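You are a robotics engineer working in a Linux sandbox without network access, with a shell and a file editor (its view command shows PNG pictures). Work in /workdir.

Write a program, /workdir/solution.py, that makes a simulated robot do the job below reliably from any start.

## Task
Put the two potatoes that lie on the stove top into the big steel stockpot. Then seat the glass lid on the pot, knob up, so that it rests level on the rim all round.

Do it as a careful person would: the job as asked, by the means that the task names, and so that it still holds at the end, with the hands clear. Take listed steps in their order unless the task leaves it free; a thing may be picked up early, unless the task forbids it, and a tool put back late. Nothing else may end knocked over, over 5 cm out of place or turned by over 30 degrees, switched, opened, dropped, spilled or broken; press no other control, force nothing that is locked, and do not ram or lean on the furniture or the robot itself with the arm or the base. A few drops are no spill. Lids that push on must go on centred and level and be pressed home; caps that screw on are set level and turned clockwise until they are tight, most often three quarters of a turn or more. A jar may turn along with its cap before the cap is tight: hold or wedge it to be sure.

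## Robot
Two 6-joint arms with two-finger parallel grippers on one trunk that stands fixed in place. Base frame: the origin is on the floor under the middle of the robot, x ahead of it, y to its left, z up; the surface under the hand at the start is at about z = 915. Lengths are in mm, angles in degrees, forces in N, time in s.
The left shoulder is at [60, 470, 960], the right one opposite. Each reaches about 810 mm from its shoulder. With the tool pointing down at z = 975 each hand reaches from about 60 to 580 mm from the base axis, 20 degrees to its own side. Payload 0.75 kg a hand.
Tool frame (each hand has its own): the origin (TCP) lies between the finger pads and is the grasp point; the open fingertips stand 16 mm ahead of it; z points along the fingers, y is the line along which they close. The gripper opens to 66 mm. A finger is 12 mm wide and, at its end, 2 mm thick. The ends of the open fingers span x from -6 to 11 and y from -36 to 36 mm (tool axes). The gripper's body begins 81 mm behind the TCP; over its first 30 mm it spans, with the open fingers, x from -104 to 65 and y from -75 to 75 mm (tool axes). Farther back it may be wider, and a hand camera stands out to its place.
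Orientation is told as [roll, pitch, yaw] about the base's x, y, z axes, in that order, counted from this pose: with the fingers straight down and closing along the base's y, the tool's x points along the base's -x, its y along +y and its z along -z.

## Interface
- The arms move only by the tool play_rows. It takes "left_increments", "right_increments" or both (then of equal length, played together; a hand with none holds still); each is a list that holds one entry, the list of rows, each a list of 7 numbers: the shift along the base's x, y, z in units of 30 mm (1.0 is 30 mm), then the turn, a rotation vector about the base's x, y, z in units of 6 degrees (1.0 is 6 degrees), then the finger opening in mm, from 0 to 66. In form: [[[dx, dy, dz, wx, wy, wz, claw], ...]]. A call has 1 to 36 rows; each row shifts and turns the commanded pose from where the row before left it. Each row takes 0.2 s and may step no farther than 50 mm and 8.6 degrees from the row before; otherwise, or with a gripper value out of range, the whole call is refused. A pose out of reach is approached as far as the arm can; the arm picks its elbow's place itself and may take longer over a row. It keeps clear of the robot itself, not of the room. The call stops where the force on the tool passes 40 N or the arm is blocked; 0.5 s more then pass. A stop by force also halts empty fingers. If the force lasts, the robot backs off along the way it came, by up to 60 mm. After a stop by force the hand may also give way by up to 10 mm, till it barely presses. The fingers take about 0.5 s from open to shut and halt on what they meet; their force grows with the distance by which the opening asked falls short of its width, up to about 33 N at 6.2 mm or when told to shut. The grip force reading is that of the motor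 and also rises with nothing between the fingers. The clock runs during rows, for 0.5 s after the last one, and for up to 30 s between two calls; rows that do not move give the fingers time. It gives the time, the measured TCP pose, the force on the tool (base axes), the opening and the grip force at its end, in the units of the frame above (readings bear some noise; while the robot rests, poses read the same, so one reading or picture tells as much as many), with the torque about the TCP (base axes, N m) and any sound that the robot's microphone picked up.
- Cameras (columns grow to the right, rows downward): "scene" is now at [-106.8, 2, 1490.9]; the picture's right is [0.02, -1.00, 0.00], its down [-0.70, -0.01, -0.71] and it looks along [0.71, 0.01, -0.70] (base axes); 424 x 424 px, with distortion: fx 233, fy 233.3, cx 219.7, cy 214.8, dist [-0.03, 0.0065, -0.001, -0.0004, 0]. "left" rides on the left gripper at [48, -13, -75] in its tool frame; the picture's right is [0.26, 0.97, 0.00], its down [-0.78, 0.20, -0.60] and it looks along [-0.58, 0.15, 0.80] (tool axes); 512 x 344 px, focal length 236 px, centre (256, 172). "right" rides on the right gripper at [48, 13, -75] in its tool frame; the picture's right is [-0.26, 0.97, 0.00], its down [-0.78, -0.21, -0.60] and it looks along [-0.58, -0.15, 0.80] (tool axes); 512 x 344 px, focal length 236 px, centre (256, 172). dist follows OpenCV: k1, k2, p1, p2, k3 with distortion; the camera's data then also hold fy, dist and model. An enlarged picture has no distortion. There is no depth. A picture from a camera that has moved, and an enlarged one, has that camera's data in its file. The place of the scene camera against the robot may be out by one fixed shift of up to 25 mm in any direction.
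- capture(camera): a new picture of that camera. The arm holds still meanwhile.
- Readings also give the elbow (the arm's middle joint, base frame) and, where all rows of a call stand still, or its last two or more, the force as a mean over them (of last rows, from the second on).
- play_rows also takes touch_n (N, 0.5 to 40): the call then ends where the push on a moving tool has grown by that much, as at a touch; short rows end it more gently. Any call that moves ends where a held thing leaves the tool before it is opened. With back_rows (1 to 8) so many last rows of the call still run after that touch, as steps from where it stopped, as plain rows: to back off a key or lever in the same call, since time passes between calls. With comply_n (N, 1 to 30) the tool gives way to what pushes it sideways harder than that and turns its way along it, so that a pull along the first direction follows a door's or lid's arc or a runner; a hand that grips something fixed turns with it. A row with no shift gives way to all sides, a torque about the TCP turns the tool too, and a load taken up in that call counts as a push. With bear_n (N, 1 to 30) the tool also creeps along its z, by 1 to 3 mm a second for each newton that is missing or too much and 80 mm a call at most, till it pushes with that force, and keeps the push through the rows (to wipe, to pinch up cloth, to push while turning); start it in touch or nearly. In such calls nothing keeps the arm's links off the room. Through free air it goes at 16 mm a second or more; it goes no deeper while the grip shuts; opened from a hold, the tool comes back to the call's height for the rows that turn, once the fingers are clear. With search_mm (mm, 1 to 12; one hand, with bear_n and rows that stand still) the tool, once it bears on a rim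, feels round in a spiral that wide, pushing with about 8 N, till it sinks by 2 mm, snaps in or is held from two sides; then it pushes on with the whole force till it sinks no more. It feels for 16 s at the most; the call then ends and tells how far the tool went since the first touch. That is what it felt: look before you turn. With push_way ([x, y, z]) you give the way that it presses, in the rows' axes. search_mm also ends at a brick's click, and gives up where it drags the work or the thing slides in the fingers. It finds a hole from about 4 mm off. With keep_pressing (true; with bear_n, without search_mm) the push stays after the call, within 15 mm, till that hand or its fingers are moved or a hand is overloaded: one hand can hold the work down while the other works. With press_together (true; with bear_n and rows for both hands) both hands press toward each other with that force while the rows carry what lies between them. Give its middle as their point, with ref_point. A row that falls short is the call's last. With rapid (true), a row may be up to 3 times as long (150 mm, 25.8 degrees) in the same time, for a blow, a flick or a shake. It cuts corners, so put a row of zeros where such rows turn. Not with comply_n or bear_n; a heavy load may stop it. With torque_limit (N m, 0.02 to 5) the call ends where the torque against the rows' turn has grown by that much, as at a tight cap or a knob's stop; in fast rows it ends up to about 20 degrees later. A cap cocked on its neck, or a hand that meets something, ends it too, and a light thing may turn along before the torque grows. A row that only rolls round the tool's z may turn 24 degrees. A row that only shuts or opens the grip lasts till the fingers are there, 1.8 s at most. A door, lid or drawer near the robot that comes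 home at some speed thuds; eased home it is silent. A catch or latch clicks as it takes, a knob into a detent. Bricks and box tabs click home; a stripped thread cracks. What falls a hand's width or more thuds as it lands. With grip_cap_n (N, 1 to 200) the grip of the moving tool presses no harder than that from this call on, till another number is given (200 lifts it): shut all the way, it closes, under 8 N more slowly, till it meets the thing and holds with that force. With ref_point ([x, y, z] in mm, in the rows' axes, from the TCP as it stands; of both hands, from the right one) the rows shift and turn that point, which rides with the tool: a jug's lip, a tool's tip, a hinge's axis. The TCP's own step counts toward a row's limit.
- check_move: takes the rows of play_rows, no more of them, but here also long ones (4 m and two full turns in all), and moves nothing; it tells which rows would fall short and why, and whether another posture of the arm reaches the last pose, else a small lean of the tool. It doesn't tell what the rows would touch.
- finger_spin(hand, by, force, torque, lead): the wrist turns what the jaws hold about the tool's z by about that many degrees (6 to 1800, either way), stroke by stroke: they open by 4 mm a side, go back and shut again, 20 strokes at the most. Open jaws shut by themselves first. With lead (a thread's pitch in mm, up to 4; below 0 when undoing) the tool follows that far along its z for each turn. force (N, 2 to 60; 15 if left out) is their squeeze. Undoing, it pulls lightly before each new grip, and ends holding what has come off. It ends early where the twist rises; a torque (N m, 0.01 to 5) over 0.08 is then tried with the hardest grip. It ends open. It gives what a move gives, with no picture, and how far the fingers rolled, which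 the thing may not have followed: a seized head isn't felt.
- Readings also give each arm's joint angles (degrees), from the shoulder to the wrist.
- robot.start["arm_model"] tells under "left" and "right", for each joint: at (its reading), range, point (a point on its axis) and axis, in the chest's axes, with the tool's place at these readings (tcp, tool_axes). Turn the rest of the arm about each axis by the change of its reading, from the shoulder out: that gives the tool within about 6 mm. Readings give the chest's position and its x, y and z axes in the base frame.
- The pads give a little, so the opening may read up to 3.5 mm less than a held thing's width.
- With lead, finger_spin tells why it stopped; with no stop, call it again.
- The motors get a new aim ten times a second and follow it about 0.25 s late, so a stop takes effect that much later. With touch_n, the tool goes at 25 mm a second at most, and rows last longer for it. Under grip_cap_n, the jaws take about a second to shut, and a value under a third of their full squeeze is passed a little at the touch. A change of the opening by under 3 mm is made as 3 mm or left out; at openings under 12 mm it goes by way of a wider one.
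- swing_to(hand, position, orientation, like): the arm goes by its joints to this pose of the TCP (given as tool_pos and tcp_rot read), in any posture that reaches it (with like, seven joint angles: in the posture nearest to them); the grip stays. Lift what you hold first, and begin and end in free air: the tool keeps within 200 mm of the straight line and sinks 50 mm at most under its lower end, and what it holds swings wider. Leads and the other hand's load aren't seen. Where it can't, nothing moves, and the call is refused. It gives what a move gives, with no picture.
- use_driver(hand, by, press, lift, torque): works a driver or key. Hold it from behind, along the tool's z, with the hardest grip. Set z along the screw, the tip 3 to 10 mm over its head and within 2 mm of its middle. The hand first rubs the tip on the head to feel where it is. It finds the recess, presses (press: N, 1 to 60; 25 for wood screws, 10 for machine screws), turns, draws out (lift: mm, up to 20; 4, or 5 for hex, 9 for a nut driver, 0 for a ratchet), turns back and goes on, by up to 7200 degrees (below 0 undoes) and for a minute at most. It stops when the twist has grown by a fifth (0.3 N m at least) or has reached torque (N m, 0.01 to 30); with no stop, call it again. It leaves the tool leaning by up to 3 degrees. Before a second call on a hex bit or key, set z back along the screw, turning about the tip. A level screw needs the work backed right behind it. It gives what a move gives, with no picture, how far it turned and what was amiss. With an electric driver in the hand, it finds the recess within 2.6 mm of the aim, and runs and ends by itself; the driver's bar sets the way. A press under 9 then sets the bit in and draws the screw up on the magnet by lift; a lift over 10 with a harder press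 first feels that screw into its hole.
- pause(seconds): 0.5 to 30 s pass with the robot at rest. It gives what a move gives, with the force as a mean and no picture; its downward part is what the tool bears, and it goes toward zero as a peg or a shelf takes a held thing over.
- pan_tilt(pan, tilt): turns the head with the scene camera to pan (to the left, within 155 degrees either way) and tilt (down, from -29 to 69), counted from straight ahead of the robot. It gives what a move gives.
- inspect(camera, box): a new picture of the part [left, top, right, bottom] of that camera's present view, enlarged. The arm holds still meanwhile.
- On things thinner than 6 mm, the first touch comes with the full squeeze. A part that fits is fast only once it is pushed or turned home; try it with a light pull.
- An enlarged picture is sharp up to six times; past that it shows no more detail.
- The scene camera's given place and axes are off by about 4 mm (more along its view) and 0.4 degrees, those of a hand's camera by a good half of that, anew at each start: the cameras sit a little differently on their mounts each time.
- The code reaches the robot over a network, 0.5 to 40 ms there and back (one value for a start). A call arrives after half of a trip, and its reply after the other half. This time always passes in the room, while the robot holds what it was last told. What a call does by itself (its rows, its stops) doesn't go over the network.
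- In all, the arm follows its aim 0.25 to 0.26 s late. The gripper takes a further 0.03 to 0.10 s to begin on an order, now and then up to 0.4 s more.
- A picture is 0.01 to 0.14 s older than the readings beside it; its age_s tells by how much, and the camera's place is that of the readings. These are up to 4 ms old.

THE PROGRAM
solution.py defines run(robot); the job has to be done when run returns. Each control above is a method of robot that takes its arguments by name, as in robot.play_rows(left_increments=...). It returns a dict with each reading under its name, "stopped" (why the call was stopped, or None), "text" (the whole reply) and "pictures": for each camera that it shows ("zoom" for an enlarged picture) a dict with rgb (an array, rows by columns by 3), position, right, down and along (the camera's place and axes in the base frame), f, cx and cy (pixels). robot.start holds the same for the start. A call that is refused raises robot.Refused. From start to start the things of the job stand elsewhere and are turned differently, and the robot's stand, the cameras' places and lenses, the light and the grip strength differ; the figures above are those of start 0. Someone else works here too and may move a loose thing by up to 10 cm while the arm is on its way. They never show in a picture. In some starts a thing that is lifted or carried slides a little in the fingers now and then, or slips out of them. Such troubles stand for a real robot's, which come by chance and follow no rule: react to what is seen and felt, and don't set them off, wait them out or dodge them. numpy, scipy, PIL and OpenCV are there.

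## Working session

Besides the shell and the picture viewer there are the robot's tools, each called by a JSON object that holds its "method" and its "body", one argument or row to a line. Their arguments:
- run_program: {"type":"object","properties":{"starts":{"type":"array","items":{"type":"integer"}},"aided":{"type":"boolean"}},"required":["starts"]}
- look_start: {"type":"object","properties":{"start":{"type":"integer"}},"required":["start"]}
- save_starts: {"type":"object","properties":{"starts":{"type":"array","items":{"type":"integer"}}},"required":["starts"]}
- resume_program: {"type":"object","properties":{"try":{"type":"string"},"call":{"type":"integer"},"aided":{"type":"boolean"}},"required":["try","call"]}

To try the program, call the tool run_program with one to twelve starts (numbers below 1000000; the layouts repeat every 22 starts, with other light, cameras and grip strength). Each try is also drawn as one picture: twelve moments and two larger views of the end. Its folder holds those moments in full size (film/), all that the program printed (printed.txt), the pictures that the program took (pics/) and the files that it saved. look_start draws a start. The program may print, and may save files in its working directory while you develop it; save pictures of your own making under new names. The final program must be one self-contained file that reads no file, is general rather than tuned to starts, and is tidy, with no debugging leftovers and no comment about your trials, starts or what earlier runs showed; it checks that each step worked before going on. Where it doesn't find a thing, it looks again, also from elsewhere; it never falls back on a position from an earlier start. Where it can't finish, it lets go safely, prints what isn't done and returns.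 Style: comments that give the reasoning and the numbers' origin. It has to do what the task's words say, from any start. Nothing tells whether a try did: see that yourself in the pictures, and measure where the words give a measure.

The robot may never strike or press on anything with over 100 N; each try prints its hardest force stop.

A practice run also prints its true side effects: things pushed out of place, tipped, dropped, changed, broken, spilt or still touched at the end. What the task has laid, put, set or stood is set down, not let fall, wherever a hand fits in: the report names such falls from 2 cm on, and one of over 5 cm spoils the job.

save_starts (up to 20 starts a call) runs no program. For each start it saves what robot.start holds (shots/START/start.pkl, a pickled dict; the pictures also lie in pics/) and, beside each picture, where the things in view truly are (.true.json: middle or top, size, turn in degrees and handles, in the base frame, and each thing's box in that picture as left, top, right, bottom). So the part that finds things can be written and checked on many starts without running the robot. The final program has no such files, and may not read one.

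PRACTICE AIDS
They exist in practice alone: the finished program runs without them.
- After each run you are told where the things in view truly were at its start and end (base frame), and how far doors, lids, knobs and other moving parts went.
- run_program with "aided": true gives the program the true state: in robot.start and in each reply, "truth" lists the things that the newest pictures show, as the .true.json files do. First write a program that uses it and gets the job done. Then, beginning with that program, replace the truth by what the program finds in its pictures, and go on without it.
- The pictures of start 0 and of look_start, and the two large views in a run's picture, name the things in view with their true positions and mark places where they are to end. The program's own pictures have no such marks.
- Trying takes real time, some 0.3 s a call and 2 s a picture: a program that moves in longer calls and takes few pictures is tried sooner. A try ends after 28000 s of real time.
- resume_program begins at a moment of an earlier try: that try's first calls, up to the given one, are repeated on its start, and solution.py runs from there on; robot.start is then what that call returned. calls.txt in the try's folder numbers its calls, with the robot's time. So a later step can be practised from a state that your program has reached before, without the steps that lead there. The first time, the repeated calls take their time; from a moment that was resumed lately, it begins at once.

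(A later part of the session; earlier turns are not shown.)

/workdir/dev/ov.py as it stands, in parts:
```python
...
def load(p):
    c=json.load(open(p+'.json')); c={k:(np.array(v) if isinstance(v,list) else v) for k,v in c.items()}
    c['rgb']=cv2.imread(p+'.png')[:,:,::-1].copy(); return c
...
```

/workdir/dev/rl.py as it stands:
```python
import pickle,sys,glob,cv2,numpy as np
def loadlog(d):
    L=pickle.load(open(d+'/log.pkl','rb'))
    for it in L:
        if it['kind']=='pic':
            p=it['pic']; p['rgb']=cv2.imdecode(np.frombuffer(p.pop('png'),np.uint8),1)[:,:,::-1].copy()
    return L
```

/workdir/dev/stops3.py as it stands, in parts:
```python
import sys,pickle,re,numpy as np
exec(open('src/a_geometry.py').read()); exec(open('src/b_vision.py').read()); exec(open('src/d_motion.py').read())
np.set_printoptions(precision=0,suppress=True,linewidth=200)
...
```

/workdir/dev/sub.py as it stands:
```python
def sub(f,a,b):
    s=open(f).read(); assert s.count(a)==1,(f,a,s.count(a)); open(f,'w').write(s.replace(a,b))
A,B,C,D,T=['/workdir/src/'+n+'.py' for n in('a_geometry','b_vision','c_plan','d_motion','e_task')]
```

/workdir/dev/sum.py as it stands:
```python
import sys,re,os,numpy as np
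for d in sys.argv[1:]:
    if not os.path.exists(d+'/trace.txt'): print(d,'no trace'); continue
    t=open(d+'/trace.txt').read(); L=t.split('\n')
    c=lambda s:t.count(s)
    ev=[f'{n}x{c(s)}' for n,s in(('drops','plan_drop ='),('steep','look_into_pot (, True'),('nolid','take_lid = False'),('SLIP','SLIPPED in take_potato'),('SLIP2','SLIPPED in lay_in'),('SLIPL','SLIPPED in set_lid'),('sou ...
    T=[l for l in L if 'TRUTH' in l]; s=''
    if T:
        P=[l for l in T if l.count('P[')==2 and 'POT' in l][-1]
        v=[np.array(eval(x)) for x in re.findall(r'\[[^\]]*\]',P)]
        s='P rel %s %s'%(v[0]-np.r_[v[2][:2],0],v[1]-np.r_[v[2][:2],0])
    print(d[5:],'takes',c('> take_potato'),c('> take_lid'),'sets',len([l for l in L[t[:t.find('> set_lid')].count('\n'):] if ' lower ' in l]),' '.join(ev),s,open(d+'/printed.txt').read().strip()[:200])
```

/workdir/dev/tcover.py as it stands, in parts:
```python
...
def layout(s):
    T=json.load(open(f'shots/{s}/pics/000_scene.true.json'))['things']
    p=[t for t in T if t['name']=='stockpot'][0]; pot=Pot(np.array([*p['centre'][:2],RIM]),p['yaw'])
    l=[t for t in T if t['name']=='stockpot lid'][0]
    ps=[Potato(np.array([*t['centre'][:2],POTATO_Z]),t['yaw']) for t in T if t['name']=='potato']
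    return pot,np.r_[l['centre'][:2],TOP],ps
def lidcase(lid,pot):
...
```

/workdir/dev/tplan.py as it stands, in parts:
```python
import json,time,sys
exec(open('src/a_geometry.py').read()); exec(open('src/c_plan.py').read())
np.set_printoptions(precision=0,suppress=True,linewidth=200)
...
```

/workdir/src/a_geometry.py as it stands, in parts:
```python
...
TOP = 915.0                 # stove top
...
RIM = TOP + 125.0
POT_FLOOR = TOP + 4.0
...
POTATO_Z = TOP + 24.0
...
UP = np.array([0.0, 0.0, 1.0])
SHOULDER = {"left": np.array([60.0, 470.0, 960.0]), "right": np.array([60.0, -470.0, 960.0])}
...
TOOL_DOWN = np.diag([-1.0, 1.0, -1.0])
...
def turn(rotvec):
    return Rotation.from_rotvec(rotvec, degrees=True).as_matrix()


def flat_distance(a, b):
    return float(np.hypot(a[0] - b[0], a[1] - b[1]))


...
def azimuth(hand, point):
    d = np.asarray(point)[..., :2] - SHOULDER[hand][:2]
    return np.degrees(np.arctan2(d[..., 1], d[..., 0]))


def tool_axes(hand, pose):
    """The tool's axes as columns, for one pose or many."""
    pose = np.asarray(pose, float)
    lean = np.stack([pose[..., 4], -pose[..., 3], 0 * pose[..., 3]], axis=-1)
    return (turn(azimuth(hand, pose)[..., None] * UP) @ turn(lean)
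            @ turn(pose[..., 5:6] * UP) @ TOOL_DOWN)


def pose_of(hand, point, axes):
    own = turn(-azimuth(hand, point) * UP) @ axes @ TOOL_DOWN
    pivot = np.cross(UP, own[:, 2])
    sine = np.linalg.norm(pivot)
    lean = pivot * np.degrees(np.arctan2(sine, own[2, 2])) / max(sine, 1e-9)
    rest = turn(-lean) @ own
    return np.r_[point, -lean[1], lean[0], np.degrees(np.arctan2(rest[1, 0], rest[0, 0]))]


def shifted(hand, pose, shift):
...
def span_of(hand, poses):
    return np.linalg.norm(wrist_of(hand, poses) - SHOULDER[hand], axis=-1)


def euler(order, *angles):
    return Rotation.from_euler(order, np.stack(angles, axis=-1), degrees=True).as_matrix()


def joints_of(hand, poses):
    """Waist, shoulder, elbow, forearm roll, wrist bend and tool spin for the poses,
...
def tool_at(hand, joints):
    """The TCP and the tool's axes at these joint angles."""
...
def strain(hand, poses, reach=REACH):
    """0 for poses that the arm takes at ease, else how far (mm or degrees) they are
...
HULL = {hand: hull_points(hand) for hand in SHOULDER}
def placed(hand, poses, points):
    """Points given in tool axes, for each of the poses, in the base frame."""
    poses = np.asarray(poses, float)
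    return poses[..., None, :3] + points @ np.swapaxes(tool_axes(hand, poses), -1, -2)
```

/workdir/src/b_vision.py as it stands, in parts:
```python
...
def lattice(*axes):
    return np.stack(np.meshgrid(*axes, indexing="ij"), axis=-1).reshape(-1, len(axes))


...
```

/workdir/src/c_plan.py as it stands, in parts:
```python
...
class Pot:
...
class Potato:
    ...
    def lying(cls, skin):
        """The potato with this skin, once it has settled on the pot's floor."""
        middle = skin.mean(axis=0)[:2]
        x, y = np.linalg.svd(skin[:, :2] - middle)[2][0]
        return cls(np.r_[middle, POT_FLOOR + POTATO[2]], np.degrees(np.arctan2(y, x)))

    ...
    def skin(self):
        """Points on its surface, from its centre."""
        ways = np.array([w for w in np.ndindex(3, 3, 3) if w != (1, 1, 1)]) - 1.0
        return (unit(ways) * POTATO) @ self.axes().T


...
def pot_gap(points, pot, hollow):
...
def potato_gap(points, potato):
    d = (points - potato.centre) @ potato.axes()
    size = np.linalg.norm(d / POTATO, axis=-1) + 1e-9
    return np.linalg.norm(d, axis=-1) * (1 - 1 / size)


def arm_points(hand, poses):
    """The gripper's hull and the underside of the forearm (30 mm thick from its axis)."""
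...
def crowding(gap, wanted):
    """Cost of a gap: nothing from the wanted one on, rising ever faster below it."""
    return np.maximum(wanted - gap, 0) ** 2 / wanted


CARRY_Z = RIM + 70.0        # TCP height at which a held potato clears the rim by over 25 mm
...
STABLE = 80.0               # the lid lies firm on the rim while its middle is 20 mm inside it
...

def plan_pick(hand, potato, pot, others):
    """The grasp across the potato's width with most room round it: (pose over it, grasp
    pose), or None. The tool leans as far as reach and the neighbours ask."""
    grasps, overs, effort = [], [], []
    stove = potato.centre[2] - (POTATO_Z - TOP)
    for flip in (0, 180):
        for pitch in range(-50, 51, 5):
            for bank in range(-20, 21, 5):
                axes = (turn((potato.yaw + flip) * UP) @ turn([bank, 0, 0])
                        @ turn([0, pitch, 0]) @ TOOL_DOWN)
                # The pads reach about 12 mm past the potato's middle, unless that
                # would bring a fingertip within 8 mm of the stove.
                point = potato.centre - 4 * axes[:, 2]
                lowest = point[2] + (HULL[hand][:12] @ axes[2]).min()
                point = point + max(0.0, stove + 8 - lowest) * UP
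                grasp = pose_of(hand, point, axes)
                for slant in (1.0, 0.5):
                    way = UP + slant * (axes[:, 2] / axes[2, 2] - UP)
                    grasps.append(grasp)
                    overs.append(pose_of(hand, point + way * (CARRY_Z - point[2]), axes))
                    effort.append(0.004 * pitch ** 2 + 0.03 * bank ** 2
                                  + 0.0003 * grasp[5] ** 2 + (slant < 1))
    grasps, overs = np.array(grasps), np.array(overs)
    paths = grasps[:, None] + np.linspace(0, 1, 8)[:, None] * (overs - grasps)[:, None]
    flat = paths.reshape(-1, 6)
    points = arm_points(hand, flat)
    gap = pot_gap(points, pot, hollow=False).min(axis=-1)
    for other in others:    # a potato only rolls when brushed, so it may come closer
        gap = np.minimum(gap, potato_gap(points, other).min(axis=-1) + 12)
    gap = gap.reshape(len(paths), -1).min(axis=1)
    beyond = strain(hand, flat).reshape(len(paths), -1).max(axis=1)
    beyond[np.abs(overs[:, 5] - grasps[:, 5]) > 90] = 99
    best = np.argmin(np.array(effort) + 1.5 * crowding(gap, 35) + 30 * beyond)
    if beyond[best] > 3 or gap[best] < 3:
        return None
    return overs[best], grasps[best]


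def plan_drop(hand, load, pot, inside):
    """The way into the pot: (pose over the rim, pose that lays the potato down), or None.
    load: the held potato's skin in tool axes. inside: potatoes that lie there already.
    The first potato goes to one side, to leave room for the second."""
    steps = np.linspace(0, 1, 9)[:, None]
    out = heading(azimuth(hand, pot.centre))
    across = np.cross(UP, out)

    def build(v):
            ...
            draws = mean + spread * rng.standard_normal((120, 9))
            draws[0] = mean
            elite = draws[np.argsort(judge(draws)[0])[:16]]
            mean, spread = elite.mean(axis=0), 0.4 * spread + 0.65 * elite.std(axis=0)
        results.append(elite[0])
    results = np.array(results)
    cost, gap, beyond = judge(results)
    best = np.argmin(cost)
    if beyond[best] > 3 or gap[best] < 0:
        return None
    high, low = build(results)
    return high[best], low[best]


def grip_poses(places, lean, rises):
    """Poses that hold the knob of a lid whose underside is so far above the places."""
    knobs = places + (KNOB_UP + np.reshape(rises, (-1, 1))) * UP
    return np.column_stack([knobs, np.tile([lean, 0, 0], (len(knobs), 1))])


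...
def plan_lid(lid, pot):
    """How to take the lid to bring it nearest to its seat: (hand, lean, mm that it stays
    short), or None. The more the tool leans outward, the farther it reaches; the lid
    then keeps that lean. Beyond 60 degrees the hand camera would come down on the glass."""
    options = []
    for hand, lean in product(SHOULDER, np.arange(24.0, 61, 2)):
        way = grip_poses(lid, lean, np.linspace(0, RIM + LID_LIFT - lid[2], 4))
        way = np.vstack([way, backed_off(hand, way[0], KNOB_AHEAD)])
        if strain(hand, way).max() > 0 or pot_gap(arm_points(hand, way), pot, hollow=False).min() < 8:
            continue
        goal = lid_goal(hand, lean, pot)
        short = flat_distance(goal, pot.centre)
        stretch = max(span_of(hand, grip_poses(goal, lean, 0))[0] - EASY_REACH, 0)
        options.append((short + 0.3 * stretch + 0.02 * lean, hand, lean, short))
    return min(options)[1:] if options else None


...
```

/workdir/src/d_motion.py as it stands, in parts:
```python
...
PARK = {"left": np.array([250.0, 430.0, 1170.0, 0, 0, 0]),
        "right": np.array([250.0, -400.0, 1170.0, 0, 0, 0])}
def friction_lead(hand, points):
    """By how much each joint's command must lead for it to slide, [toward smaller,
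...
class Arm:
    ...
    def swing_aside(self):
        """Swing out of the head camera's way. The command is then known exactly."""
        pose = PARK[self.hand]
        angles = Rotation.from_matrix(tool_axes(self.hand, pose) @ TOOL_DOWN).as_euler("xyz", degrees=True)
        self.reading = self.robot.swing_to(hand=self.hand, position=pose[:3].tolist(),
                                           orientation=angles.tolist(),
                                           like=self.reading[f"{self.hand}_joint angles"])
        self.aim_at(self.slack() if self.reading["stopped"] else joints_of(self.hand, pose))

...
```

```bash
cd /workdir; python dev/sum.py runs/021_* | cut -c1-200; grep -v -E "fit_level|fit_knob|potatoes_in" runs/021_start4007/trace.txt | cut -c1-170 | sed -n 18,110p
```

```text
021_start4005 takes 2 2 sets 3 dropsx2 stopx4 P rel [ 65  15 945] [ 14  70 941] 
021_start4007 takes 2 4 sets 4 dropsx2 steepx1 stopx8 P rel [ 21  68 945] [ 61  15 940] 
021_start4008 takes 2 3 sets 2 dropsx2 SLIPLx1 stopx1 P rel [ 56 -17 945] [-21  42 941] 
021_start4009 takes 2 2 sets 2 dropsx2 stopx8 P rel [ 55 -21 944] [ 14  47 941] 
021_start4010 takes 2 2 sets 3 dropsx2 stopx8 P rel [ 29  62 944] [ 66  -3 941] 
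021_start4012 takes 2 2 sets 2 dropsx2 P rel [  8  59 944] [ 56   8 941] 
021_start4017 takes 2 2 sets 2 dropsx2 P rel [  2  60 944] [ 70  -6 941] 
021_start4018 takes 2 2 sets 2 dropsx2 P rel [ 57  -7 944] [ 16  58 949] 
021_start4019 takes 2 1 sets 3 dropsx2 P rel [-14  57 944] [ 49  12 940] 
021_start4021 takes 2 2 sets 2 dropsx2 nolidx1 P rel [ 58  12 945] [ -8  57 941] 
021_start4024 takes 2 1 sets 2 dropsx2 P rel [ 59  -9 944] [  2  39 941] 
021_start4025 takes 2 1 sets 2 dropsx2 P rel [ 60  -6 945] [  0  37 941] 
  24   18.6 take_potato = ..
  24   18.6 > lay_in_pot (, right, ..)
  24   18.6  plan_drop = ([ 617.4  -15.8 1098.3   62.4   12.4  -28.7], [602.5   7.8 959.3  46.   12.4 -28.7])
  26   25.7  [stopped] stopped in row 1 (right hand):
  28   27.6  [stopped] stopped in row 2 (right hand):
  30   29.5  [stopped] stopped in row 2 (right hand):
  30   29.5  reach r [ 617.4  -15.8 1098.3   62.4   12.4  -28.7] -> False off [ 1.6  0.1 -9. ] op 51.8
  30   29.5  > follow_pot ()
  31   29.5       TRUTH P[619, -7, 1078] P[412, -304, 936] POT[594, -50, 978] LID[524, 208, 940]
  31   29.5  follow_pot = True
  32   30.7  lower r [ 613.6   -9.9 1063.6   58.3   12.4  -28.7] -> False off [  0.3   0.4 -18. ] op 51.8
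  33   31.6  lower r [ 609.9   -4.  1028.8   54.2   12.4  -28.7] -> False off [-0.9 -0.1 -2.2] op 51.8
  34   32.9  lower r [606.2   1.9 994.1  50.1  12.4 -28.7] -> False off [ 0.8 -0.2  2. ] op 51.8
  35   34.4  lower r [602.5   7.8 959.3  46.   12.4 -28.7] -> False off [ 2.1 -0.7  3.8] op 51.8
  37   36.3  lower r [602.5   7.8 940.3  46.   12.4 -28.7] -> True off [ 4.7  0.9 22.4] op 51.8
  38   37.4  release = None
  39   38.5  [stopped] stopped in row 3 (right hand):
  40   39.4  reach r [606.2   1.9 994.1  50.1  12.4 -28.7] -> False off [ -0.4   1.2 -17.6] op 65.7
  41   40.7  reach r [ 609.9   -4.  1028.8   54.2   12.4  -28.7] -> True off [-3.  -1.   1.3] op 65.7
  43   42.6  reach r [ 613.6   -9.9 1063.6   58.3   12.4  -28.7] -> False off [ 1.5  1.4 -7.3] op 65.7
  45   44.6  reach r [ 617.4  -15.8 1098.3   62.4   12.4  -28.7] -> False off [ 0.  -0.8  5.1] op 65.7
  45   44.6 > count_potatoes (, 1)
  45   44.6  > look_into_pot (, False)
  46   47.7   reach r [ 480.6 -131.5 1125.    24.     0.     0. ] -> True off [ 1.6  1.3 -5.3] op 65.7
  47   47.7       TRUTH P[620, 18, 946] P[412, -304, 936] POT[594, -50, 978] LID[524, 208, 940]
  47   47.7  look_into_pot = (Potato([623.1  47.8 944.5] 170 0.71))
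  48   48.5 reach r [ 482.2 -130.2 1130.    23.9   -0.7   -0.8] -> True off [-3.  -2.4  4.1] op 65.7
  49   51.8 reach r [ 250. -400. 1170.    0.    0.    0.] -> True off [-2.7 -0.5 -9.9] op 65.7
  49   51.8 > find_pot ()
  51   51.8  fit_pot = (Pot([ 589.9  -43.6 1039.9] 176), 0.83)
  51   51.8 > find_potatoes ()
  52   51.8 plan_pick = ([ 407.  -298.  1110.    -0.     0.    47.1], [ 407.  -298.   943.    -0.     0.    47.1])
  52   51.8 > take_potato (, right, Potato([ 407. -298.  939.] -106 0.79))
  52   51.8  plan_pick = ([ 407.  -298.  1110.    -0.     0.    47.1], [ 407.  -298.   943.    -0.     0.    47.1])
  54   56.8  reach r [ 407.  -298.  1110.    -0.     0.    47.1] -> True off [ 3.3 -3.1  0.7] op 65.7
  56   56.8  align (, [4.6 1.2 6.5])= None
  56   56.8  plan_pick = ([ 411.6 -296.3 1110.    -0.     0.    53.2], [ 411.6 -296.3  949.5   -0.     0.    53.2])
  57   58.1  reach r [ 411.6 -296.3 1110.    -0.     0.    53.2] -> True off [-1.6 -1.8  1.4] op 65.7
  61   62.0  reach r [ 411.6 -296.3 1029.7    0.     0.    53.2] -> True off [ 0.1 -1.1  0.6] op 65.7
  66   65.5  reach r [ 410.8 -299.2  984.7    0.     0.    53.5] -> False off [0.  1.3 1.9] op 65.7
  69   68.1  reach r [ 410.2 -301.4  945.6    0.     0.    53.8] -> True off [-0.2 -0.2 -1.1] op 65.7
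  71   69.5  grip True 55.1
  71   69.5  align (, [-1.5 -5.1 -3.9])= None
  73   73.1  reach r [ 410.3 -303.3 1110.    -0.     0.    54. ] -> True off [-0.7 -1.6  0.3] op 55.1
  73   73.1 take_potato = ..
  73   73.1 > lay_in_pot (, right, ..)
  73   73.1  plan_drop = ([ 619.2  -42.3 1100.6   55.5   -6.3   24.4], [641.7 -31.1 960.6  47.6  -6.3  24.4])
  75   79.5  [stopped] stopped in row 2 (right hand):
  77   81.5  [stopped] stopped in row 2 (right hand):
  79   83.2  reach r [ 619.2  -42.3 1100.6   55.5   -6.3   24.4] -> False off [-1.7  0.5  2.1] op 55.1
  79   83.2  > follow_pot ()
  80   83.2       TRUTH P[620, 18, 946] P[625, -39, 1092] POT[594, -50, 978] LID[524, 208, 940]
  80   83.2  follow_pot = True
  81   85.3  lower r [ 624.9  -39.5 1065.6   53.5   -6.3   24.4] -> False off [  6.5   5.2 -45.4] op 55.1
  82   86.2  lower r [ 630.5  -36.7 1030.6   51.6   -6.3   24.4] -> False off [  2.2   2.5 -30.2] op 55.1
  83   87.0  lower r [636.1 -33.9 995.6  49.6  -6.3  24.4] -> False off [ 6.3  6.5 -0. ] op 55.1
  84   88.5  lower r [641.7 -31.1 960.6  47.6  -6.3  24.4] -> False off [ 8.3 -2.6  3.1] op 55.1
  86   90.5  lower r [641.7 -31.1 942.6  47.6  -6.3  24.4] -> True off [15.7  4.5 21.1] op 55.1
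  87   91.6  release = None
  89   93.8  [stopped] stopped in row 1 (right hand):
  89   93.8  reach r [636.1 -33.9 995.6  49.6  -6.3  24.4] -> False off [  3.5   3.4 -14.2] op 66.0
  91   96.1  [stopped] stopped in row 1 (right hand):
  91   96.1  reach r [ 630.5  -36.7 1030.6   51.6   -6.3   24.4] -> False off [-0.5 -2.1  0.1] op 66.0
  92   97.2  reach r [ 624.9  -39.5 1065.6   53.5   -6.3   24.4] -> True off [ 2.5 -0.1 -3.1] op 66.0
  93   98.3  reach r [ 619.2  -42.3 1100.6   55.5   -6.3   24.4] -> True off [-0.8 -0.9  1.7] op 66.0
  93   98.3 > count_potatoes (, 2)
  93   98.3  > look_into_pot (, False)
  94  101.1   reach r [ 483.4 -134.6 1125.    24.     0.     0. ] -> True off [ 0.   0.3 -1. ] op 66.0
  95  101.1       TRUTH P[623, 30, 945] P[663, -23, 940] POT[602, -38, 978] LID[524, 208, 940]
  95  101.1  look_into_pot = (Potato([664.6  -3.1 944.5] 96 0.57))
  95  101.1  > look_into_pot (, True)
  96  108.9   reach r [ 546.1  -84.9 1125.    44.     0.  -140. ] -> True off [ 1.6 -0.2 -5.9] op 66.0
  97  108.9  look_into_pot = (Potato([669.1 -20.1 944.5] 93 0.61), Potato([609.6  28.4 944.5] 52 0.45))
  98  109.7 reach r [ 547.7  -85.1 1130.    43.4    0.3 -140.2] -> True off [-2.1 -1.6 -8.3] op 66.0
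 100  119.1 reach r [ 250. -400. 1170.    0.    0.    0.] -> True off [1.3 0.9 0.9] op 66.0
 100  119.1 > find_lid ()
 101  119.1  fit_lid = None
 103  119.1  fit_lid = [522.9 209.1 915. ]
 103  119.1 find_lid = [522.9 209.1 915. ]
 103  119.1 > find_pot ()
 105  119.1  fit_pot = (Pot([ 601.3  -35.9 1039.6] 176), 0.85)
 105  119.1 plan_lid = (left, 50.00, 72.00)
 105  119.1 > take_lid (, left, [522.9 209.1 915. ], 50.00)
 106  124.2  reach l [ 464.9  241.9 1110.    50.    -0.     0. ] -> True off [ 0.9  0.8 -8. ] op 66.0
 108  127.0  reach l [ 464.9  241.9 1013.9   50.    -0.     0. ] -> True off [-0.7 -0.6  1.3] op 66.0
 114  130.8  reach l [497.5 235.8 984.4  50.   -0.   -0. ] -> True off [0.1 0.6 0.7] op 66.0
 119  134.5  reach l [526.1 223.6 961.1  50.    0.    0. ] -> True off [-0.8  0.8  0.3] op 66.0
 121  136.1  grip True 39.9
 121  136.1  align (, [ 3.4 16.2 46. ])= None
 121  136.1 take_lid = True
 121  136.1 > set_lid (, left, 50.00, 915.00)
 123  138.0  reach l [525.2 225.8 981.2  50.    0.    0. ] -> True off [-0.1  0.8  0.1] op 39.9
 124  138.7  reach l [525.2 225.8 981.2  50.    0.    0. ] -> True off [-2.  -0.3 -0.4] op 39.9
```

```bash
cd /workdir && cat dev/moves.py; python dev/moves.py runs/021_start4007 73-92 | cut -c1-260
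```

```text
import sys; sys.path.insert(0,'dev')
from rl import *
exec(open('src/a_geometry.py').read())
np.set_printoptions(precision=1,suppress=True,linewidth=200)
L=pickle.load(open(sys.argv[1]+'/log.pkl','rb')); rng=[tuple(map(float,a.split('-'))) for a in sys.argv[2:]]
for it in L:
    if it['kind']!='play_rows': continue
    r=it['read']; t=r['time']
    if not any(a<=t<=b for a,b in rng): continue
    h=[k for k in it['kw'] if 'incr' in k][0].split('_')[0]; rows=np.array(it['kw'][h+'_increments'][0])
    p=pose_of(h,np.array(r[h+'_tool_pos']),Rotation.from_euler('xyz',r[h+'_tcp_rot'],degrees=True).as_matrix()@TOOL_DOWN)
    F=np.array(r[h+'_ft_force'])
    print(t,h[0],len(rows),rows[:,:3].sum(0)*30,'->',p,'span %.0f'%span_of(h,p),'|F| %.0f'%np.linalg.norm(F),'Fz',F[2],'q',r[h+'_joint angles'][1:4:2],'op',r[h+'_opening'],'STOP' if r['stopped'] else '')
73.1 r 1 [5.1 3.5 1.9] -> [ 409.6 -304.9 1110.3    0.1   -0.1   54.1] span 522 |F| 21 Fz -13.1 q [6.3, 72.4] op 55.1 
78.4 r 19 [208.9 260.   -6.1] -> [ 621.3  -43.7 1095.7   55.1   -6.6   23.9] span 596 |F| 12 Fz 7.1 q [43.8, 32.0] op 55.1 
79.5 r 2 [-13.2  -9.2  59.2] -> [ 616.8  -45.3 1111.7   56.4   -6.9   23.6] span 595 |F| 9 Fz 0.2 q [42.0, 32.9] op 55.1 STOP
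80.3 r 1 [  6.3   4.5 -25.1] -> [ 622.2  -40.4 1080.    53.6   -6.7   24.2] span 597 |F| 35 Fz -11.8 q [45.5, 31.0] op 55.1 
81.5 r 2 [-5.3 -5.7 28.2] -> [ 621.5  -42.1 1078.    53.4   -6.    24.6] span 595 |F| 2 Fz -0.7 q [45.0, 32.2] op 55.1 STOP
82.4 r 2 [-7.1 -2.7 43.9] -> [ 619.4  -40.3 1086.8   53.9   -6.4   24.4] span 596 |F| 11 Fz -10.5 q [44.8, 31.2] op 55.1 
83.2 r 1 [-1.5 -4.1  9.4] -> [ 617.5  -41.8 1102.7   55.3   -6.4   24.3] span 597 |F| 39 Fz 7.1 q [43.6, 31.0] op 55.1 
85.3 r 5 [ 17.6   9.1 -91.6] -> [ 631.4  -34.3 1020.2   49.9   -6.1   24.6] span 597 |F| 4 Fz 3.6 q [50.6, 31.1] op 55.1 
86.2 r 2 [-0.4 -1.   8.6] -> [ 632.7  -34.2 1000.4   49.3   -6.3   24.4] span 593 |F| 34 Fz 2.8 q [50.8, 34.2] op 55.1 
87.0 r 1 [ 12.9   8.4 -25.7] -> [642.4 -27.4 995.6  51.2  -6.3  24.3] span 598 |F| 37 Fz -9.1 q [54.4, 29.0] op 55.1 
88.5 r 5 [  0.9  -5.9 -68.1] -> [650.  -33.7 963.7  47.8  -6.7  24.5] span 602 |F| 11 Fz 10.2 q [59.5, 23.6] op 55.1 
89.6 r 3 [ 0.1  7.8 27.5] -> [651.8 -31.1 963.6  50.9  -6.6  24. ] span 596 |F| 34 Fz 9.2 q [56.5, 31.2] op 55.1 
90.5 r 1 [ 10.4   1.6 -16.7] -> [657.4 -26.6 963.7  50.6  -6.9  24.2] span 604 |F| 11 Fz 10.5 q [62.8, 18.4] op 55.1 
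91.6 r 2 [0. 0. 0.] -> [658.8 -26.3 954.3  50.1  -6.9  23.9] span 605 |F| 16 Fz 4.0 q [64.4, 16.8] op 65.7 
```

```bash
cd /workdir && cat > dev/stopcorr.py <<'E'
import sys,glob,pickle
exec(open('src/a_geometry.py').read()); exec(open('src/d_motion.py').read())
np.set_printoptions(precision=2,suppress=True,linewidth=200)
def J(h,r):
    a=np.delete(r[h+'_joint angles'],2); return a*([-1,1,1,-1,1,-1] if h=='left' else 1)
def AX(h,r): return euler('xyz',*r[h+'_tcp_rot'])@TOOL_DOWN
out={True:[],False:[]}
for d in sorted(glob.glob('runs/01[2-9]_*')+glob.glob('runs/02*')):
    try: L=pickle.load(open(d+'/log.pkl','rb'))
    except Exception: continue
    st={}
    for it in L:
        if it['kind']=='swing_to':
            h=it['kw']['hand']; p=PARK[h]; st[h]=dict(p=p[:3].copy(),R=tool_axes(h,p),stop=False,q=J(h,it['read']),res={}); continue
        if it['kind']!='play_rows': continue
        h=[k for k in it['kw'] if 'incr' in k][0].split('_')[0]; r=it['read']; rows=np.array(it['kw'][h+'_increments'][0]); s=st[h]
        pt=np.array(r[h+'_tool_pos']); q=J(h,r)
        if r['stopped']:
            a=joints_of(h,pose_of(h,pt,AX(h,r)))+friction_lead(h,pt[None])[0].mean(0); p,R=tool_at(h,a)
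            st[h]=dict(p=p,R=R,stop=True,q=q,res={}); continue
        for row in rows: s['p']=s['p']+row[:3]*30; s['R']=turn(row[3:6]*6)@s['R']
        pose=pose_of(h,s['p'],s['R']); aim=joints_of(h,pose); dq=q-s['q']; s['q']=q
        if span_of(h,pose)>604 or it['tag'] in('lower','release','grip'): continue
        for j in (1,2):
            if abs(dq[j])>0.5:
                w=int(dq[j]>0); s['res'].setdefault((j,w),aim[j]-q[j]-friction_lead(h,pt[None])[0][w,j])
                if (j,0) in s['res'] and (j,1) in s['res'] and ('d',j) not in s['res']:
                    s['res']['d',j]=1; out[s['stop']].append((j,s['res'][j,0],s['res'][j,1]))
for k,v in out.items():
    v=np.array(v)
    for j in(1,2):
        w=v[v[:,0]==j][:,1:]; print('after stop' if k else 'no stop',j,len(w),'median',np.median(w,0),'mad',np.median(abs(w-np.median(w,0)),0),'sd',w.std(0),'corr',np.corrcoef(w.T)[0,1].round(2),'sd diff',(w[:,0]-w[:,1]).std().round(2))
E
python dev/stopcorr.py
```

```text
after stop 1 54 median [-0.85 -0.67] mad [0.43 0.43] sd [0.61 0.57] corr 0.4 sd diff 0.64
after stop 2 60 median [0.27 0.  ] mad [0.44 0.58] sd [1.21 1.16] corr 0.51 sd diff 1.17
no stop 1 179 median [-0.87 -0.15] mad [0.31 0.14] sd [0.9  0.26] corr 0.47 sd diff 0.81
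no stop 2 179 median [0.17 0.02] mad [0.16 0.15] sd [0.29 0.26] corr 0.31 sd diff 0.32
```

```bash
cd /workdir && cat > dev/tlay.py <<'E'
import json,glob,re
import numpy as np
np.set_printoptions(precision=0,suppress=True,linewidth=200)
for s in range(22):
    T={}; P={}
    for k in (s,s+22):
      for f in glob.glob('shots/%d/pics/*.true.json'%k):
        for t in json.load(open(f))['things']:
            T[t['name']]=t
            if t['name']=='potato': P[round(t['centre'][2])]=t
    o=np.array(T['oven mitt']['centre'][:2])-[480,-465] if 'oven mitt' in T else None
    if o is None:
        for n,b in(('vent fan button',[537,-315]),('cooktop light button',[537,-253])):
            if n in T: o=np.array(T[n]['centre'][:2])-b
    print('%2d'%s,o,'pot',np.array(T['stockpot']['centre'][:2])-o,'%5.0f'%T['stockpot']['yaw'],'lid',np.array(T['stockpot lid']['centre'][:2])-o,*[np.array(P[k]['centre'][:2])-o for k in sorted(P)])
E
python dev/tlay.py
```

```text
 0 [  0. -50.] pot [441.   3.]     4 lid [482. 267.] [ 519. -250.] [ 379. -179.]
 1 [50.  0.] pot [543. -43.]    -1 lid [408. 262.] [ 540. -261.] [ 327. -157.]
 2 [  0. -50.] pot [461. -31.]   173 lid [518. 271.] [ 542. -232.] [ 337. -256.]
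 3 [  0. -50.] pot [594.   0.]   176 lid [524. 258.] [ 412. -254.] [ 305. -179.]
 4 [   0. -100.] pot [371. -30.]    90 lid [422. 267.] [ 538. -293.] [ 336. -281.]
 5 [  0. -50.] pot [491. -72.]     1 lid [400. 260.] [ 485. -274.] [ 331. -303.]
 6 [150.   0.] pot [419. -30.]    90 lid [420. 266.] [ 510. -302.] [ 335. -268.]
 7 [50.  0.] pot [451. -54.]   171 lid [467. 267.] [ 484. -281.] [ 363. -285.]
 8 [  0. -50.] pot [539. -26.]    -8 lid [509. 247.] [ 568. -228.] [ 393. -297.]
 9 [  0. -50.] pot [465. -23.]  -179 lid [412. 274.] [ 477. -301.] [ 328. -233.]
10 [150.   0.] pot [386. -45.]  -173 lid [477. 261.] [ 467. -269.] [ 351. -295.]
11 [ 50. -50.] pot [450.  13.]    90 lid [430. 253.] [ 495. -258.] [ 368. -194.]
12 [0. 0.] pot [530. -30.]    90 lid [443. 263.] [ 489. -255.] [ 344. -206.]
13 [ 50. -50.] pot [493. -30.]    90 lid [541. 270.] [ 550. -228.] [ 494. -313.]
14 [ 50. -50.] pot [490. -37.]   171 lid [545. 252.] [ 588. -228.] [ 412. -237.]
15 [0. 0.] pot [447. -29.]   159 lid [525. 279.] [ 619. -228.] [ 423. -272.]
16 [50.  0.] pot [491. -30.]    90 lid [471. 210.] [ 543. -261.] [ 332. -158.]
17 [0. 0.] pot [391. -10.]   176 lid [454. 243.] [ 427. -257.] [ 311. -265.]
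18 [  0. -50.] pot [438.   4.]     7 lid [479. 273.] [ 581. -228.] [ 399. -275.]
19 [   0. -100.] pot [450.  37.]    90 lid [430. 277.] [ 498. -255.] [ 340. -228.]
20 [  0. -50.] pot [367. -30.]    90 lid [393. 269.] [ 547. -289.] [ 345. -296.]
21 [50.  0.] pot [366. -30.]    90 lid [347. 242.] [ 523. -104.] [ 414. -266.]
```

```bash
cd /workdir && cat > dev/tmc.py <<'E'
import sys
sys.argv=sys.argv; exec(open('dev/tcover.py').read().split("def one(s)")[0])
def sample(i):
    r=np.random.default_rng(i)
    pot=Pot(np.array([r.uniform(360,605),r.uniform(-135,-5),RIM]),90. if r.random()<.4 else r.uniform(-25,25))
    while 1:
        lid=np.array([r.uniform(380,635),pot.centre[1]+r.uniform(230,335),TOP])
        if flat_distance(lid,pot.centre)>235 and lid[1]<285: break
    while 1:
        ps=[Potato(np.array([r.uniform(*a),pot.centre[1]-r.uniform(70,290),POTATO_Z]),r.uniform(0,180)) for a in((300,550),(410,665))]
        if all(flat_distance(p.centre,pot.centre)>165 and p.centre[1]>-400 for p in ps) and flat_distance(ps[0].centre,ps[1].centre)>98: break
    return pot,lid,ps
def one(i):
    pot,lid,ps=sample(i); ins=[]; msg=[]; left=list(ps)
    for k in range(2):
        pl=None
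        for h in('right','left'):
            for q in sorted(left,key=lambda p:flat_distance(p.centre,SHOULDER[h])):
                pl=plan_pick(h,q,pot,[o for o in left if o is not q])
                if pl: break
            if pl: break
        if pl is None: msg.append('NOPICK %s'%[(np.r_[p.centre[:2],p.yaw]) for p in left]); break
        left=[o for o in left if o is not q]
        o,g=pl; A=tool_axes(h,g); load=(q.centre+q.skin()-g[:3])@A
        gp=pot_gap(arm_points(h,g),pot,False).min()
        if gp<12 or h=='left': msg.append('%s pickgap %.0f'%(h,gp))
        d=plan_drop(h,load,pot,ins)
        if d is None: msg.append('NODROP%d %s %s %s'%(k,h,np.r_[q.centre[:2],q.yaw],g[3:])); break
        sk=placed(h,d[1],load); fall=sk.mean(0)[2]-POT_FLOOR-25.5
        if fall>15: msg.append('fall %.0f'%fall)
        if ins and potato_gap(sk,ins[0]).min()<3: msg.append('pg %.0f'%potato_gap(sk,ins[0]).min())
        ins.append(Potato.lying(sk))
    l=lidcase(lid,pot)
    if not l.strip().isdigit() and l.strip()!='R': msg.append('LID%s %s'%(l,lid[:2]))
    return (i,pot.centre[:2],round(pot.yaw),msg) if msg else None
if __name__=='__main__':
    a,b=map(int,sys.argv[1:3])
    with Pool(2) as P:
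        for r in P.imap(one,range(a,b)):
            if r: print(*r,flush=True)
E
time OMP_NUM_THREADS=1 python dev/tmc.py 0 240
```

```text
3 [ 381. -104.] 4 ['NOPICK [array([ 654., -237.,  117.])]']
4 [591. -69.] -21 ['pg 1']
10 [ 594. -108.] -18 ['LID  R- [511. 136.]']
23 [530. -52.] 90 ['right pickgap 5']
31 [ 581. -126.] -1 ['LID  R- [553. 108.]']
41 [594. -35.] 90 ['pg -2']
43 [ 520. -129.] 90 ['NOPICK [array([ 517., -299.,  172.])]']
50 [553. -27.] 24 ['pg 1']
58 [436. -21.] 90 ['right pickgap 3']
67 [ 462. -118.] -10 ['right pickgap 10']
72 [ 565. -134.] 90 ['right pickgap 10']
76 [558.  -7.] 11 ['right pickgap 3']
82 [604. -24.] 90 ['NODROP0 right [ 334. -227.   73.] [-0.  0. 32.]']
87 [500. -33.] 90 ['NOPICK [array([ 596., -169.,  167.])]']
95 [493. -16.] 90 ['NOPICK [array([ 642., -117.,  170.])]']
109 [493. -26.] -8 ['NOPICK [array([ 665., -312.,   94.])]']
111 [ 398. -113.] 8 ['NOPICK [array([ 649., -250.,  110.])]']
112 [389. -25.] -24 ['NOPICK [array([ 594., -106.,  148.])]']
117 [ 574. -114.] -7 ['LID  R- [511. 147.]']
118 [588. -13.] 90 ['NODROP0 right [ 309. -231.  167.] [ -0.   0. -57.]']
125 [569. -71.] 90 ['NOPICK [array([ 612., -244.,  154.])]']
138 [500. -33.] 22 ['NOPICK [array([ 656., -114.,   96.])]']
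141 [540.  -5.] 90 ['pg 2']
144 [ 554. -127.] 90 ['NOPICK [array([ 595., -294.,   15.])]']
147 [602. -33.] 3 ['NODROP1 right [ 431. -231.   22.] [ -0.   0. -10.]']
153 [589. -64.] 90 ['pg 2']
155 [436. -27.] 90 ['NOPICK [array([ 523., -176.,   34.])]']
161 [475. -41.] 90 ['right pickgap 5']
176 [ 583. -116.] 18 ['LID  R- [590. 152.]']
179 [585. -13.] -19 ['fall 19', 'pg 0']
183 [593. -18.] -21 ['NODROP0 right [ 388. -207.  166.] [ -0.   0. -53.]']
185 [414. -65.] 90 ['NOPICK [array([ 643., -186.,  128.])]']
191 [598. -32.] 90 ['NODROP1 right [ 448. -131.   50.] [21. -2. 10.]']
201 [603. -65.] 5 ['NOPICK [array([ 654., -247.,  101.])]']
234 [556. -76.] 90 ['right pickgap 8']
237 [ 477. -124.] 90 ['right pickgap 10']
real	4m24.610s
user	8m24.734s
sys	0m15.345s
```

```bash
cd /workdir && cat > dev/tnodrop.py <<'E'
src=open('dev/tmc.py').read().split("def one(i)")[0]; exec(src)
s=open('src/c_plan.py').read()
s=s[s.index('def plan_drop'):s.index('def grip_poses')].replace("    if beyond[best] > 3 or gap[best] < 0:\n        return None\n","    print('   cost',cost,'gap',gap,'beyond',beyond,results[best])\n")
exec(s)
for i in (82,118,147,183,191,179,41):
    pot,lid,ps=sample(i); ins=[]; left=list(ps); h='right'
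    print(i,pot.centre,'%.0f'%flat_distance(pot.centre,SHOULDER[h]))
    for k in range(2):
        q=sorted(left,key=lambda p:flat_distance(p.centre,SHOULDER[h]))[0]; left=[o for o in left if o is not q]
        o,g=plan_pick(h,q,pot,left); A=tool_axes(h,g); load=(q.centre+q.skin()-g[:3])@A
        d=plan_drop(h,load,pot,ins); sk=placed(h,d[1],load); ins.append(Potato.lying(sk))
        P=d[1]+np.linspace(0,1,9)[:,None]*(d[0]-d[1])
        print('   ',d[0][2:],d[1][2:],'span',span_of(h,P),'bend',joints_of(h,P)[:,4],'gap',pot_gap(arm_points(h,P),pot,True).min(-1))
E
python dev/tnodrop.py
```

```text
82 [ 604.  -24. 1040.] 704
   cost [118. 134. 127.] gap [-4. -6. -5.] beyond [0. 0. 0.] [ 37. -31.  52. -10.  32.   7. -18.   1.  11.]
    [1099.   63.  -10.   32.] [960.  52. -10.  32.] span [597. 595. 594. 592. 592. 591. 592. 592. 593.] bend [40. 39. 39. 38. 38. 38. 38. 38. 39.] gap [-4. -3.  2. 11.  9.  9. 12. 23. 37.]
   cost [121. 123. 129.] gap [-4. -4. -6.] beyond [0. 0. 0.] [ 35.  33.  52.  13. -35.  12. -14. -10.  11.]
    [1097.   63.   13.  -35.] [962.  52.  13. -35.] span [597. 595. 593. 592. 591. 591. 591. 591. 592.] bend [41. 40. 39. 39. 38. 38. 38. 38. 38.] gap [-4. -4.  0.  1.  9.  8. 11. 23. 35.]
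118 [ 588.  -13. 1040.] 698
   cost [ 97. 104. 102.] gap [-0. -2. -2.] beyond [0. 0. 0.] [ 40. -30.  51.  -8.  35.   7. -21.  -2.  10.]
    [1099.   61.   -8.   35.] [961.  51.  -8.  35.] span [597. 594. 593. 592. 591. 590. 590. 591. 592.] bend [41. 40. 40. 39. 39. 39. 39. 40. 40.] gap [-0. -0.  5. 11.  9. 10. 13. 26. 40.]
   cost [124. 114. 112.] gap [ 3. -2. -3.] beyond [0. 0. 0.] [ 30.  38.  48.  12. -44.   9. -21. -30.   9.]
    [1096.   57.   12.  -44.] [960.  48.  12. -44.] span [597. 595. 594. 593. 592. 592. 592. 593. 594.] bend [46. 45. 45. 45. 45. 45. 45. 46. 47.] gap [-3. -3. -1.  3. -1.  2. 11. 21. 35.]
147 [ 602.  -33. 1040.] 696
   cost [ 90. 109.  96.] gap [ 1. -2. -1.] beyond [0. 0. 0.] [ 41. -30.  51.  -8.  40.   8. -12.   2.  13.]
    [1099.   64.   -8.   40.] [961.  51.  -8.  40.] span [597. 595. 593. 592. 591. 590. 590. 590. 591.] bend [42. 40. 39. 38. 37. 37. 37. 36. 36.] gap [ 1.  1.  4. 14. 12. 15. 17. 26. 38.]
   cost [115. 132. 101.] gap [ 1. -4. -2.] beyond [0. 0. 0.] [ 33.  39.  49.  15. -34.   6.  -6.  -9.  13.]
    [1099.   62.   15.  -34.] [959.  49.  15. -34.] span [597. 595. 594. 594. 593. 594. 594. 595. 597.] bend [45. 44. 43. 43. 42. 42. 42. 42. 42.] gap [-2. -0.  0.  2.  9. 15. 19. 30. 42.]
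183 [ 593.  -18. 1040.] 699
   cost [100. 110. 103.] gap [-1. -3. -2.] beyond [0. 0. 0.] [ 40. -29.  52.  -8.  37.   7. -18.  -2.  11.]
    [1099.   63.   -8.   37.] [960.  52.  -8.  37.] span [597. 594. 593. 591. 590. 590. 589. 590. 590.] bend [41. 40. 39. 38. 38. 37. 37. 37. 37.] gap [-1. -1.  4. 11.  9. 11. 13. 24. 38.]
   cost [119. 117. 115.] gap [ 1. -2. -3.] beyond [0. 0. 0.] [ 29.  40.  48.  13. -39.  11. -20. -32.   9.]
    [1097.   57.   13.  -39.] [962.  48.  13. -39.] span [597. 595. 594. 593. 592. 592. 593. 593. 594.] bend [46. 46. 45. 45. 45. 46. 46. 47. 47.] gap [-3. -3. -2.  3. -1.  4. 12. 23. 37.]
191 [ 598.  -32. 1040.] 694
   cost [82. 91. 85.] gap [2. 0. 1.] beyond [0. 0. 0.] [ 42. -31.  51.  -8.  38.   8. -17.   4.  11.]
    [1099.   62.   -8.   38.] [961.  51.  -8.  38.] span [597. 595. 593. 592. 591. 590. 590. 591. 592.] bend [42. 41. 40. 40. 39. 39. 39. 39. 39.] gap [ 2.  2.  7. 14. 12. 12. 17. 28. 41.]
   cost [105.  96.  88.] gap [ 3.  2. -0.] beyond [0. 0. 0.] [ 35.  40.  49.  15. -36.   9. -12. -14.  11.]
    [1096.   60.   15.  -36.] [959.  49.  15. -36.] span [596. 595. 593. 592. 592. 592. 592. 593. 594.] bend [45. 44. 44. 43. 43. 43. 43. 43. 43.] gap [-0.  0.  1.  5.  9. 11. 15. 27. 38.]
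179 [ 585.  -13. 1040.] 696
   cost [ 88. 106.  92.] gap [ 1. -3. -0.] beyond [0. 0. 0.] [ 40. -31.  51.  -9.  37.   7. -16.   0.  12.]
    [1099.   62.   -9.   37.] [960.  51.  -9.  37.] span [597. 595. 593. 592. 591. 590. 590. 591. 592.] bend [42. 41. 40. 40. 39. 39. 39. 39. 39.] gap [ 1.  1.  5. 12. 11. 12. 15. 26. 39.]
   cost [96. 88. 88.] gap [4. 4. 0.] beyond [0. 0. 0.] [ 23.  22.  47.   9. -13.  18.   5.  -6.  20.]
    [1105.   66.    9.  -13.] [976.  47.   9. -13.] span [594. 592. 590. 589. 587. 587. 586. 586. 587.] bend [48. 45. 43. 41. 39. 37. 35. 34. 32.] gap [ 4.  4.  4.  5.  8. 18. 27. 37. 48.]
41 [ 594.  -35. 1040.] 688
   cost [63. 76. 65.] gap [5. 3. 5.] beyond [0. 0. 0.] [ 41. -34.  49. -12.  35.   7. -15.   1.  12.]
    [1099.   61.  -12.   35.] [960.  49. -12.  35.] span [597. 595. 593. 592. 591. 590. 590. 590. 591.] bend [45. 44. 43. 42. 42. 41. 41. 41. 41.] gap [ 5.  5.  9. 14. 12. 15. 18. 29. 42.]
   cost [68. 82. 68.] gap [5. 1. 4.] beyond [0. 0. 0.] [ 43.  28.  49.   9. -44.   7.  -2.   6.  16.]
    [1099.   65.    9.  -44.] [960.  49.   9. -44.] span [596. 594. 593. 592. 591. 591. 592. 593. 594.] bend [43. 42. 40. 39. 38. 38. 37. 37. 36.] gap [ 5.  5.  6.  8. 11. 21. 25. 33. 43.]
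```

```bash
cd /workdir && cp -r src dev/src_021 && grep -h "plan_pick = (" runs/01[4-7]*/trace.txt runs/021*/trace.txt | wc -l && python - <<'E'
exec(open('dev/sub.py').read())
sub(A,'''def pose_of(hand, point, axes):
    own = turn(-azimuth(hand, point) * UP) @ axes @ TOOL_DOWN
    pivot = np.cross(UP, own[:, 2])
    sine = np.linalg.norm(pivot)
    lean = pivot * np.degrees(np.arctan2(sine, own[2, 2])) / max(sine, 1e-9)
    rest = turn(-lean) @ own
    return np.r_[point, -lean[1], lean[0], np.degrees(np.arctan2(rest[1, 0], rest[0, 0]))]
''','''def pose_of(hand, point, axes):
    own = turn(-azimuth(hand, point)[..., None] * UP) @ axes @ TOOL_DOWN
    pivot = np.cross(UP, own[..., 2])
    sine = np.linalg.norm(pivot, axis=-1, keepdims=True)
    lean = pivot * np.degrees(np.arctan2(sine, own[..., 2:, 2])) / np.maximum(sine, 1e-9)
    rest = turn(-lean) @ own
    roll = np.degrees(np.arctan2(rest[..., 1:2, 0], rest[..., :1, 0]))
    return np.concatenate([point, -lean[..., 1:2], lean[..., :1], roll], axis=-1)
''')
s=open(C).read()
a=s.index('def plan_pick'); b=s.index('def plan_drop')
s=s[:a]+'''def plan_pick(hand, potato, pot, others):
    """The grasp across the potato's width with most room round it: (pose over it, grasp
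    pose), or None. The tool leans as far as reach and the neighbours ask: gladly along
    the potato (pitch), less so across it (bank), which lowers one finger, or askew."""
    flip, skew, pitch, bank, slant, stretch = lattice(
        (0, 180), (-15, 0, 15), range(-50, 51, 5), range(-20, 21, 5), (1.0, 0.5), (0, 20)).T
    axes = euler("ZXY", potato.yaw + flip + skew, bank, pitch) @ TOOL_DOWN
    back = axes[..., 2] / axes[:, 2:, 2]        # back along the fingers, per mm of height
    # The pads reach about 12 mm past the potato's middle, unless that would bring a
    # fingertip within 6 mm of the stove.
    points = potato.centre - 4 * axes[..., 2]
    lowest = points[:, 2:] + (axes[:, 2] @ HULL[hand][:12].T).min(axis=1, keepdims=True)
    points += np.maximum(potato.centre[2] - (POTATO_Z - TOP) + 6 - lowest, 0) * back
    grasps = pose_of(hand, points, axes)
    overs = pose_of(hand, points + (UP + slant[:, None] * (back - UP)) * (CARRY_Z - points[:, 2:]), axes)
    overs[:, 3] += stretch                      # high up, only a greater lean may reach
    paths = grasps[:, None] + np.linspace(0, 1, 8)[:, None] * (overs - grasps)[:, None]
    beyond = strain(hand, paths.reshape(-1, 6)).reshape(len(paths), -1).max(axis=1)
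    cost = (0.004 * pitch ** 2 + 0.03 * bank ** 2 + 0.05 * skew ** 2 + 0.0003 * grasps[:, 5] ** 2
            + (slant < 1) + 0.2 * stretch + 30 * beyond)
    best, least = None, np.inf
    for i in np.argsort(cost):
        if cost[i] < least and beyond[i] < 3 and abs(overs[i, 5] - grasps[i, 5]) < 90:
            body = arm_points(hand, paths[i])
            # A potato only rolls when brushed, so the hand may come closer to it than to the pot.
            gap = min([pot_gap(body, pot, hollow=False).min(),
                       *(potato_gap(body, other).min() + 12 for other in others)])
            if gap > 3 and cost[i] + 1.5 * crowding(gap, 35) < least:
                best, least = (overs[i], grasps[i]), cost[i] + 1.5 * crowding(gap, 35)
    return best


'''+s[b:]
open(C,'w').write(s)
sub(C,'''        options.append((short + 0.3 * stretch + 0.02 * lean, hand, lean, short))
''','''        # A lid that must be set down on the way is best taken steeply, to fit anywhere.
        cost = short + 0.3 * stretch + 0.02 * lean if short <= STABLE else 1000 + lean
        options.append((cost, hand, lean, short))
''')
E
cat > dev/tpick.py <<'E'
exec(open('dev/tmc.py').read().split("def one(i)")[0])
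import time
old={}; exec(open('dev/src_021/a_geometry.py').read()+open('dev/src_021/c_plan.py').read(),old)
def desc(q,g):
    A=turn(-q.yaw*UP)@tool_axes('right',g)@TOOL_DOWN; e=Rotation.from_matrix(A).as_euler('ZXY',degrees=True); e[0]=(e[0]+90)%180-90; return e
for s in range(22):
    pot,lid,ps=layout(s); ps.sort(key=lambda p:flat_distance(p.centre,SHOULDER['right'])); o=''
    for k,q in enumerate(ps):
        t=time.time(); a=plan_pick('right',q,pot,ps[k+1:]); t=time.time()-t; b=old['plan_pick']('right',q,pot,ps[k+1:])
        o+=' | %s z%.0f st%.0f %s %.1fs'%(desc(q,a[1]),a[1][2],a[0][3]-a[1][3],'same' if abs(np.array(a)-np.array(b)).max()<1 else 'OLD %s z%.0f'%(desc(q,b[1]),b[1][2]),t)
    print(s,o)
E
python dev/tpick.py
```

```text
348
0  | [  0.   0. -15.] z943 st-0 same 0.1s | [ 0.  0. -5.] z943 st-0 same 0.1s
1  | [  0.   0. -15.] z943 st-0 same 0.1s | [  0.  -5. -25.] z943 st-2 OLD [  0.  -5. -25.] z945 0.1s
2  | [0. 0. 0.] z943 st0 same 0.1s | [  0.   5. -10.] z943 st-0 same 0.1s
3  | [0. 0. 0.] z943 st0 same 0.1s | [0. 0. 0.] z943 st0 same 0.1s
4  | [  0.   0. -15.] z943 st-2 same 0.1s | [ 0.  0. -5.] z943 st-0 same 0.1s
5  | [0. 0. 0.] z943 st0 same 0.1s | [  0.   0. -15.] z943 st-1 same 0.1s
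6  | [ 0.  0. -5.] z943 st-0 same 0.1s | [  0.  -5. -25.] z943 st-0 OLD [ -0.  -5. -25.] z945 0.1s
7  | [0. 0. 0.] z943 st0 same 0.1s | [  0.   0. -10.] z943 st-0 same 0.1s
8  | [0. 0. 0.] z943 st0 same 0.1s | [  0.   5. -10.] z943 st-0 same 0.1s
9  | [0. 0. 0.] z943 st0 same 0.1s | [0. 0. 0.] z943 st0 same 0.1s
10  | [-0.  0. -5.] z943 st-0 same 0.1s | [  0.   0. -20.] z943 st-0 same 0.1s
11  | [  0.   0. -35.] z942 st-9 same 0.2s | [  0.   0. -10.] z943 st-0 same 0.1s
12  | [0. 0. 0.] z943 st0 same 0.1s | [  0.   0. -20.] z943 st-2 same 0.1s
13  | [ 0.  0. -5.] z943 st-0 same 0.1s | [ 15.  20. -15.] z951 st-2 OLD [  0.  20. -10.] z952 0.5s
14  | [  0.   0. -10.] z943 st-1 same 0.1s | [  0.  10. -20.] z946 st-0 OLD [  0.  10. -20.] z948 0.1s
15  | [0. 0. 0.] z943 st0 same 0.1s | [  0.   5. -20.] z943 st-0 OLD [  0.   5. -20.] z945 0.1s
16  | [  0.   0. -15.] z943 st-1 same 0.1s | [  0.  -5. -20.] z943 st-1 OLD [  0.  -5. -20.] z945 0.1s
17  | [0. 0. 0.] z943 st0 same 0.1s | [0. 0. 0.] z943 st0 same 0.1s
18  | [0. 0. 0.] z943 st0 same 0.1s | [  0.   0. -15.] z943 st-0 same 0.1s
19  | [0. 0. 0.] z943 st0 same 0.1s | [0. 0. 0.] z943 st0 same 0.1s
20  | [0. 0. 0.] z943 st0 same 0.1s | [  0.   0. -10.] z943 st-0 same 0.1s
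21  | [0. 5. 5.] z943 st-0 same 0.1s | [  0.   5. -50.] z943 st-14 OLD [  0.   5. -50.] z945 0.1s
```

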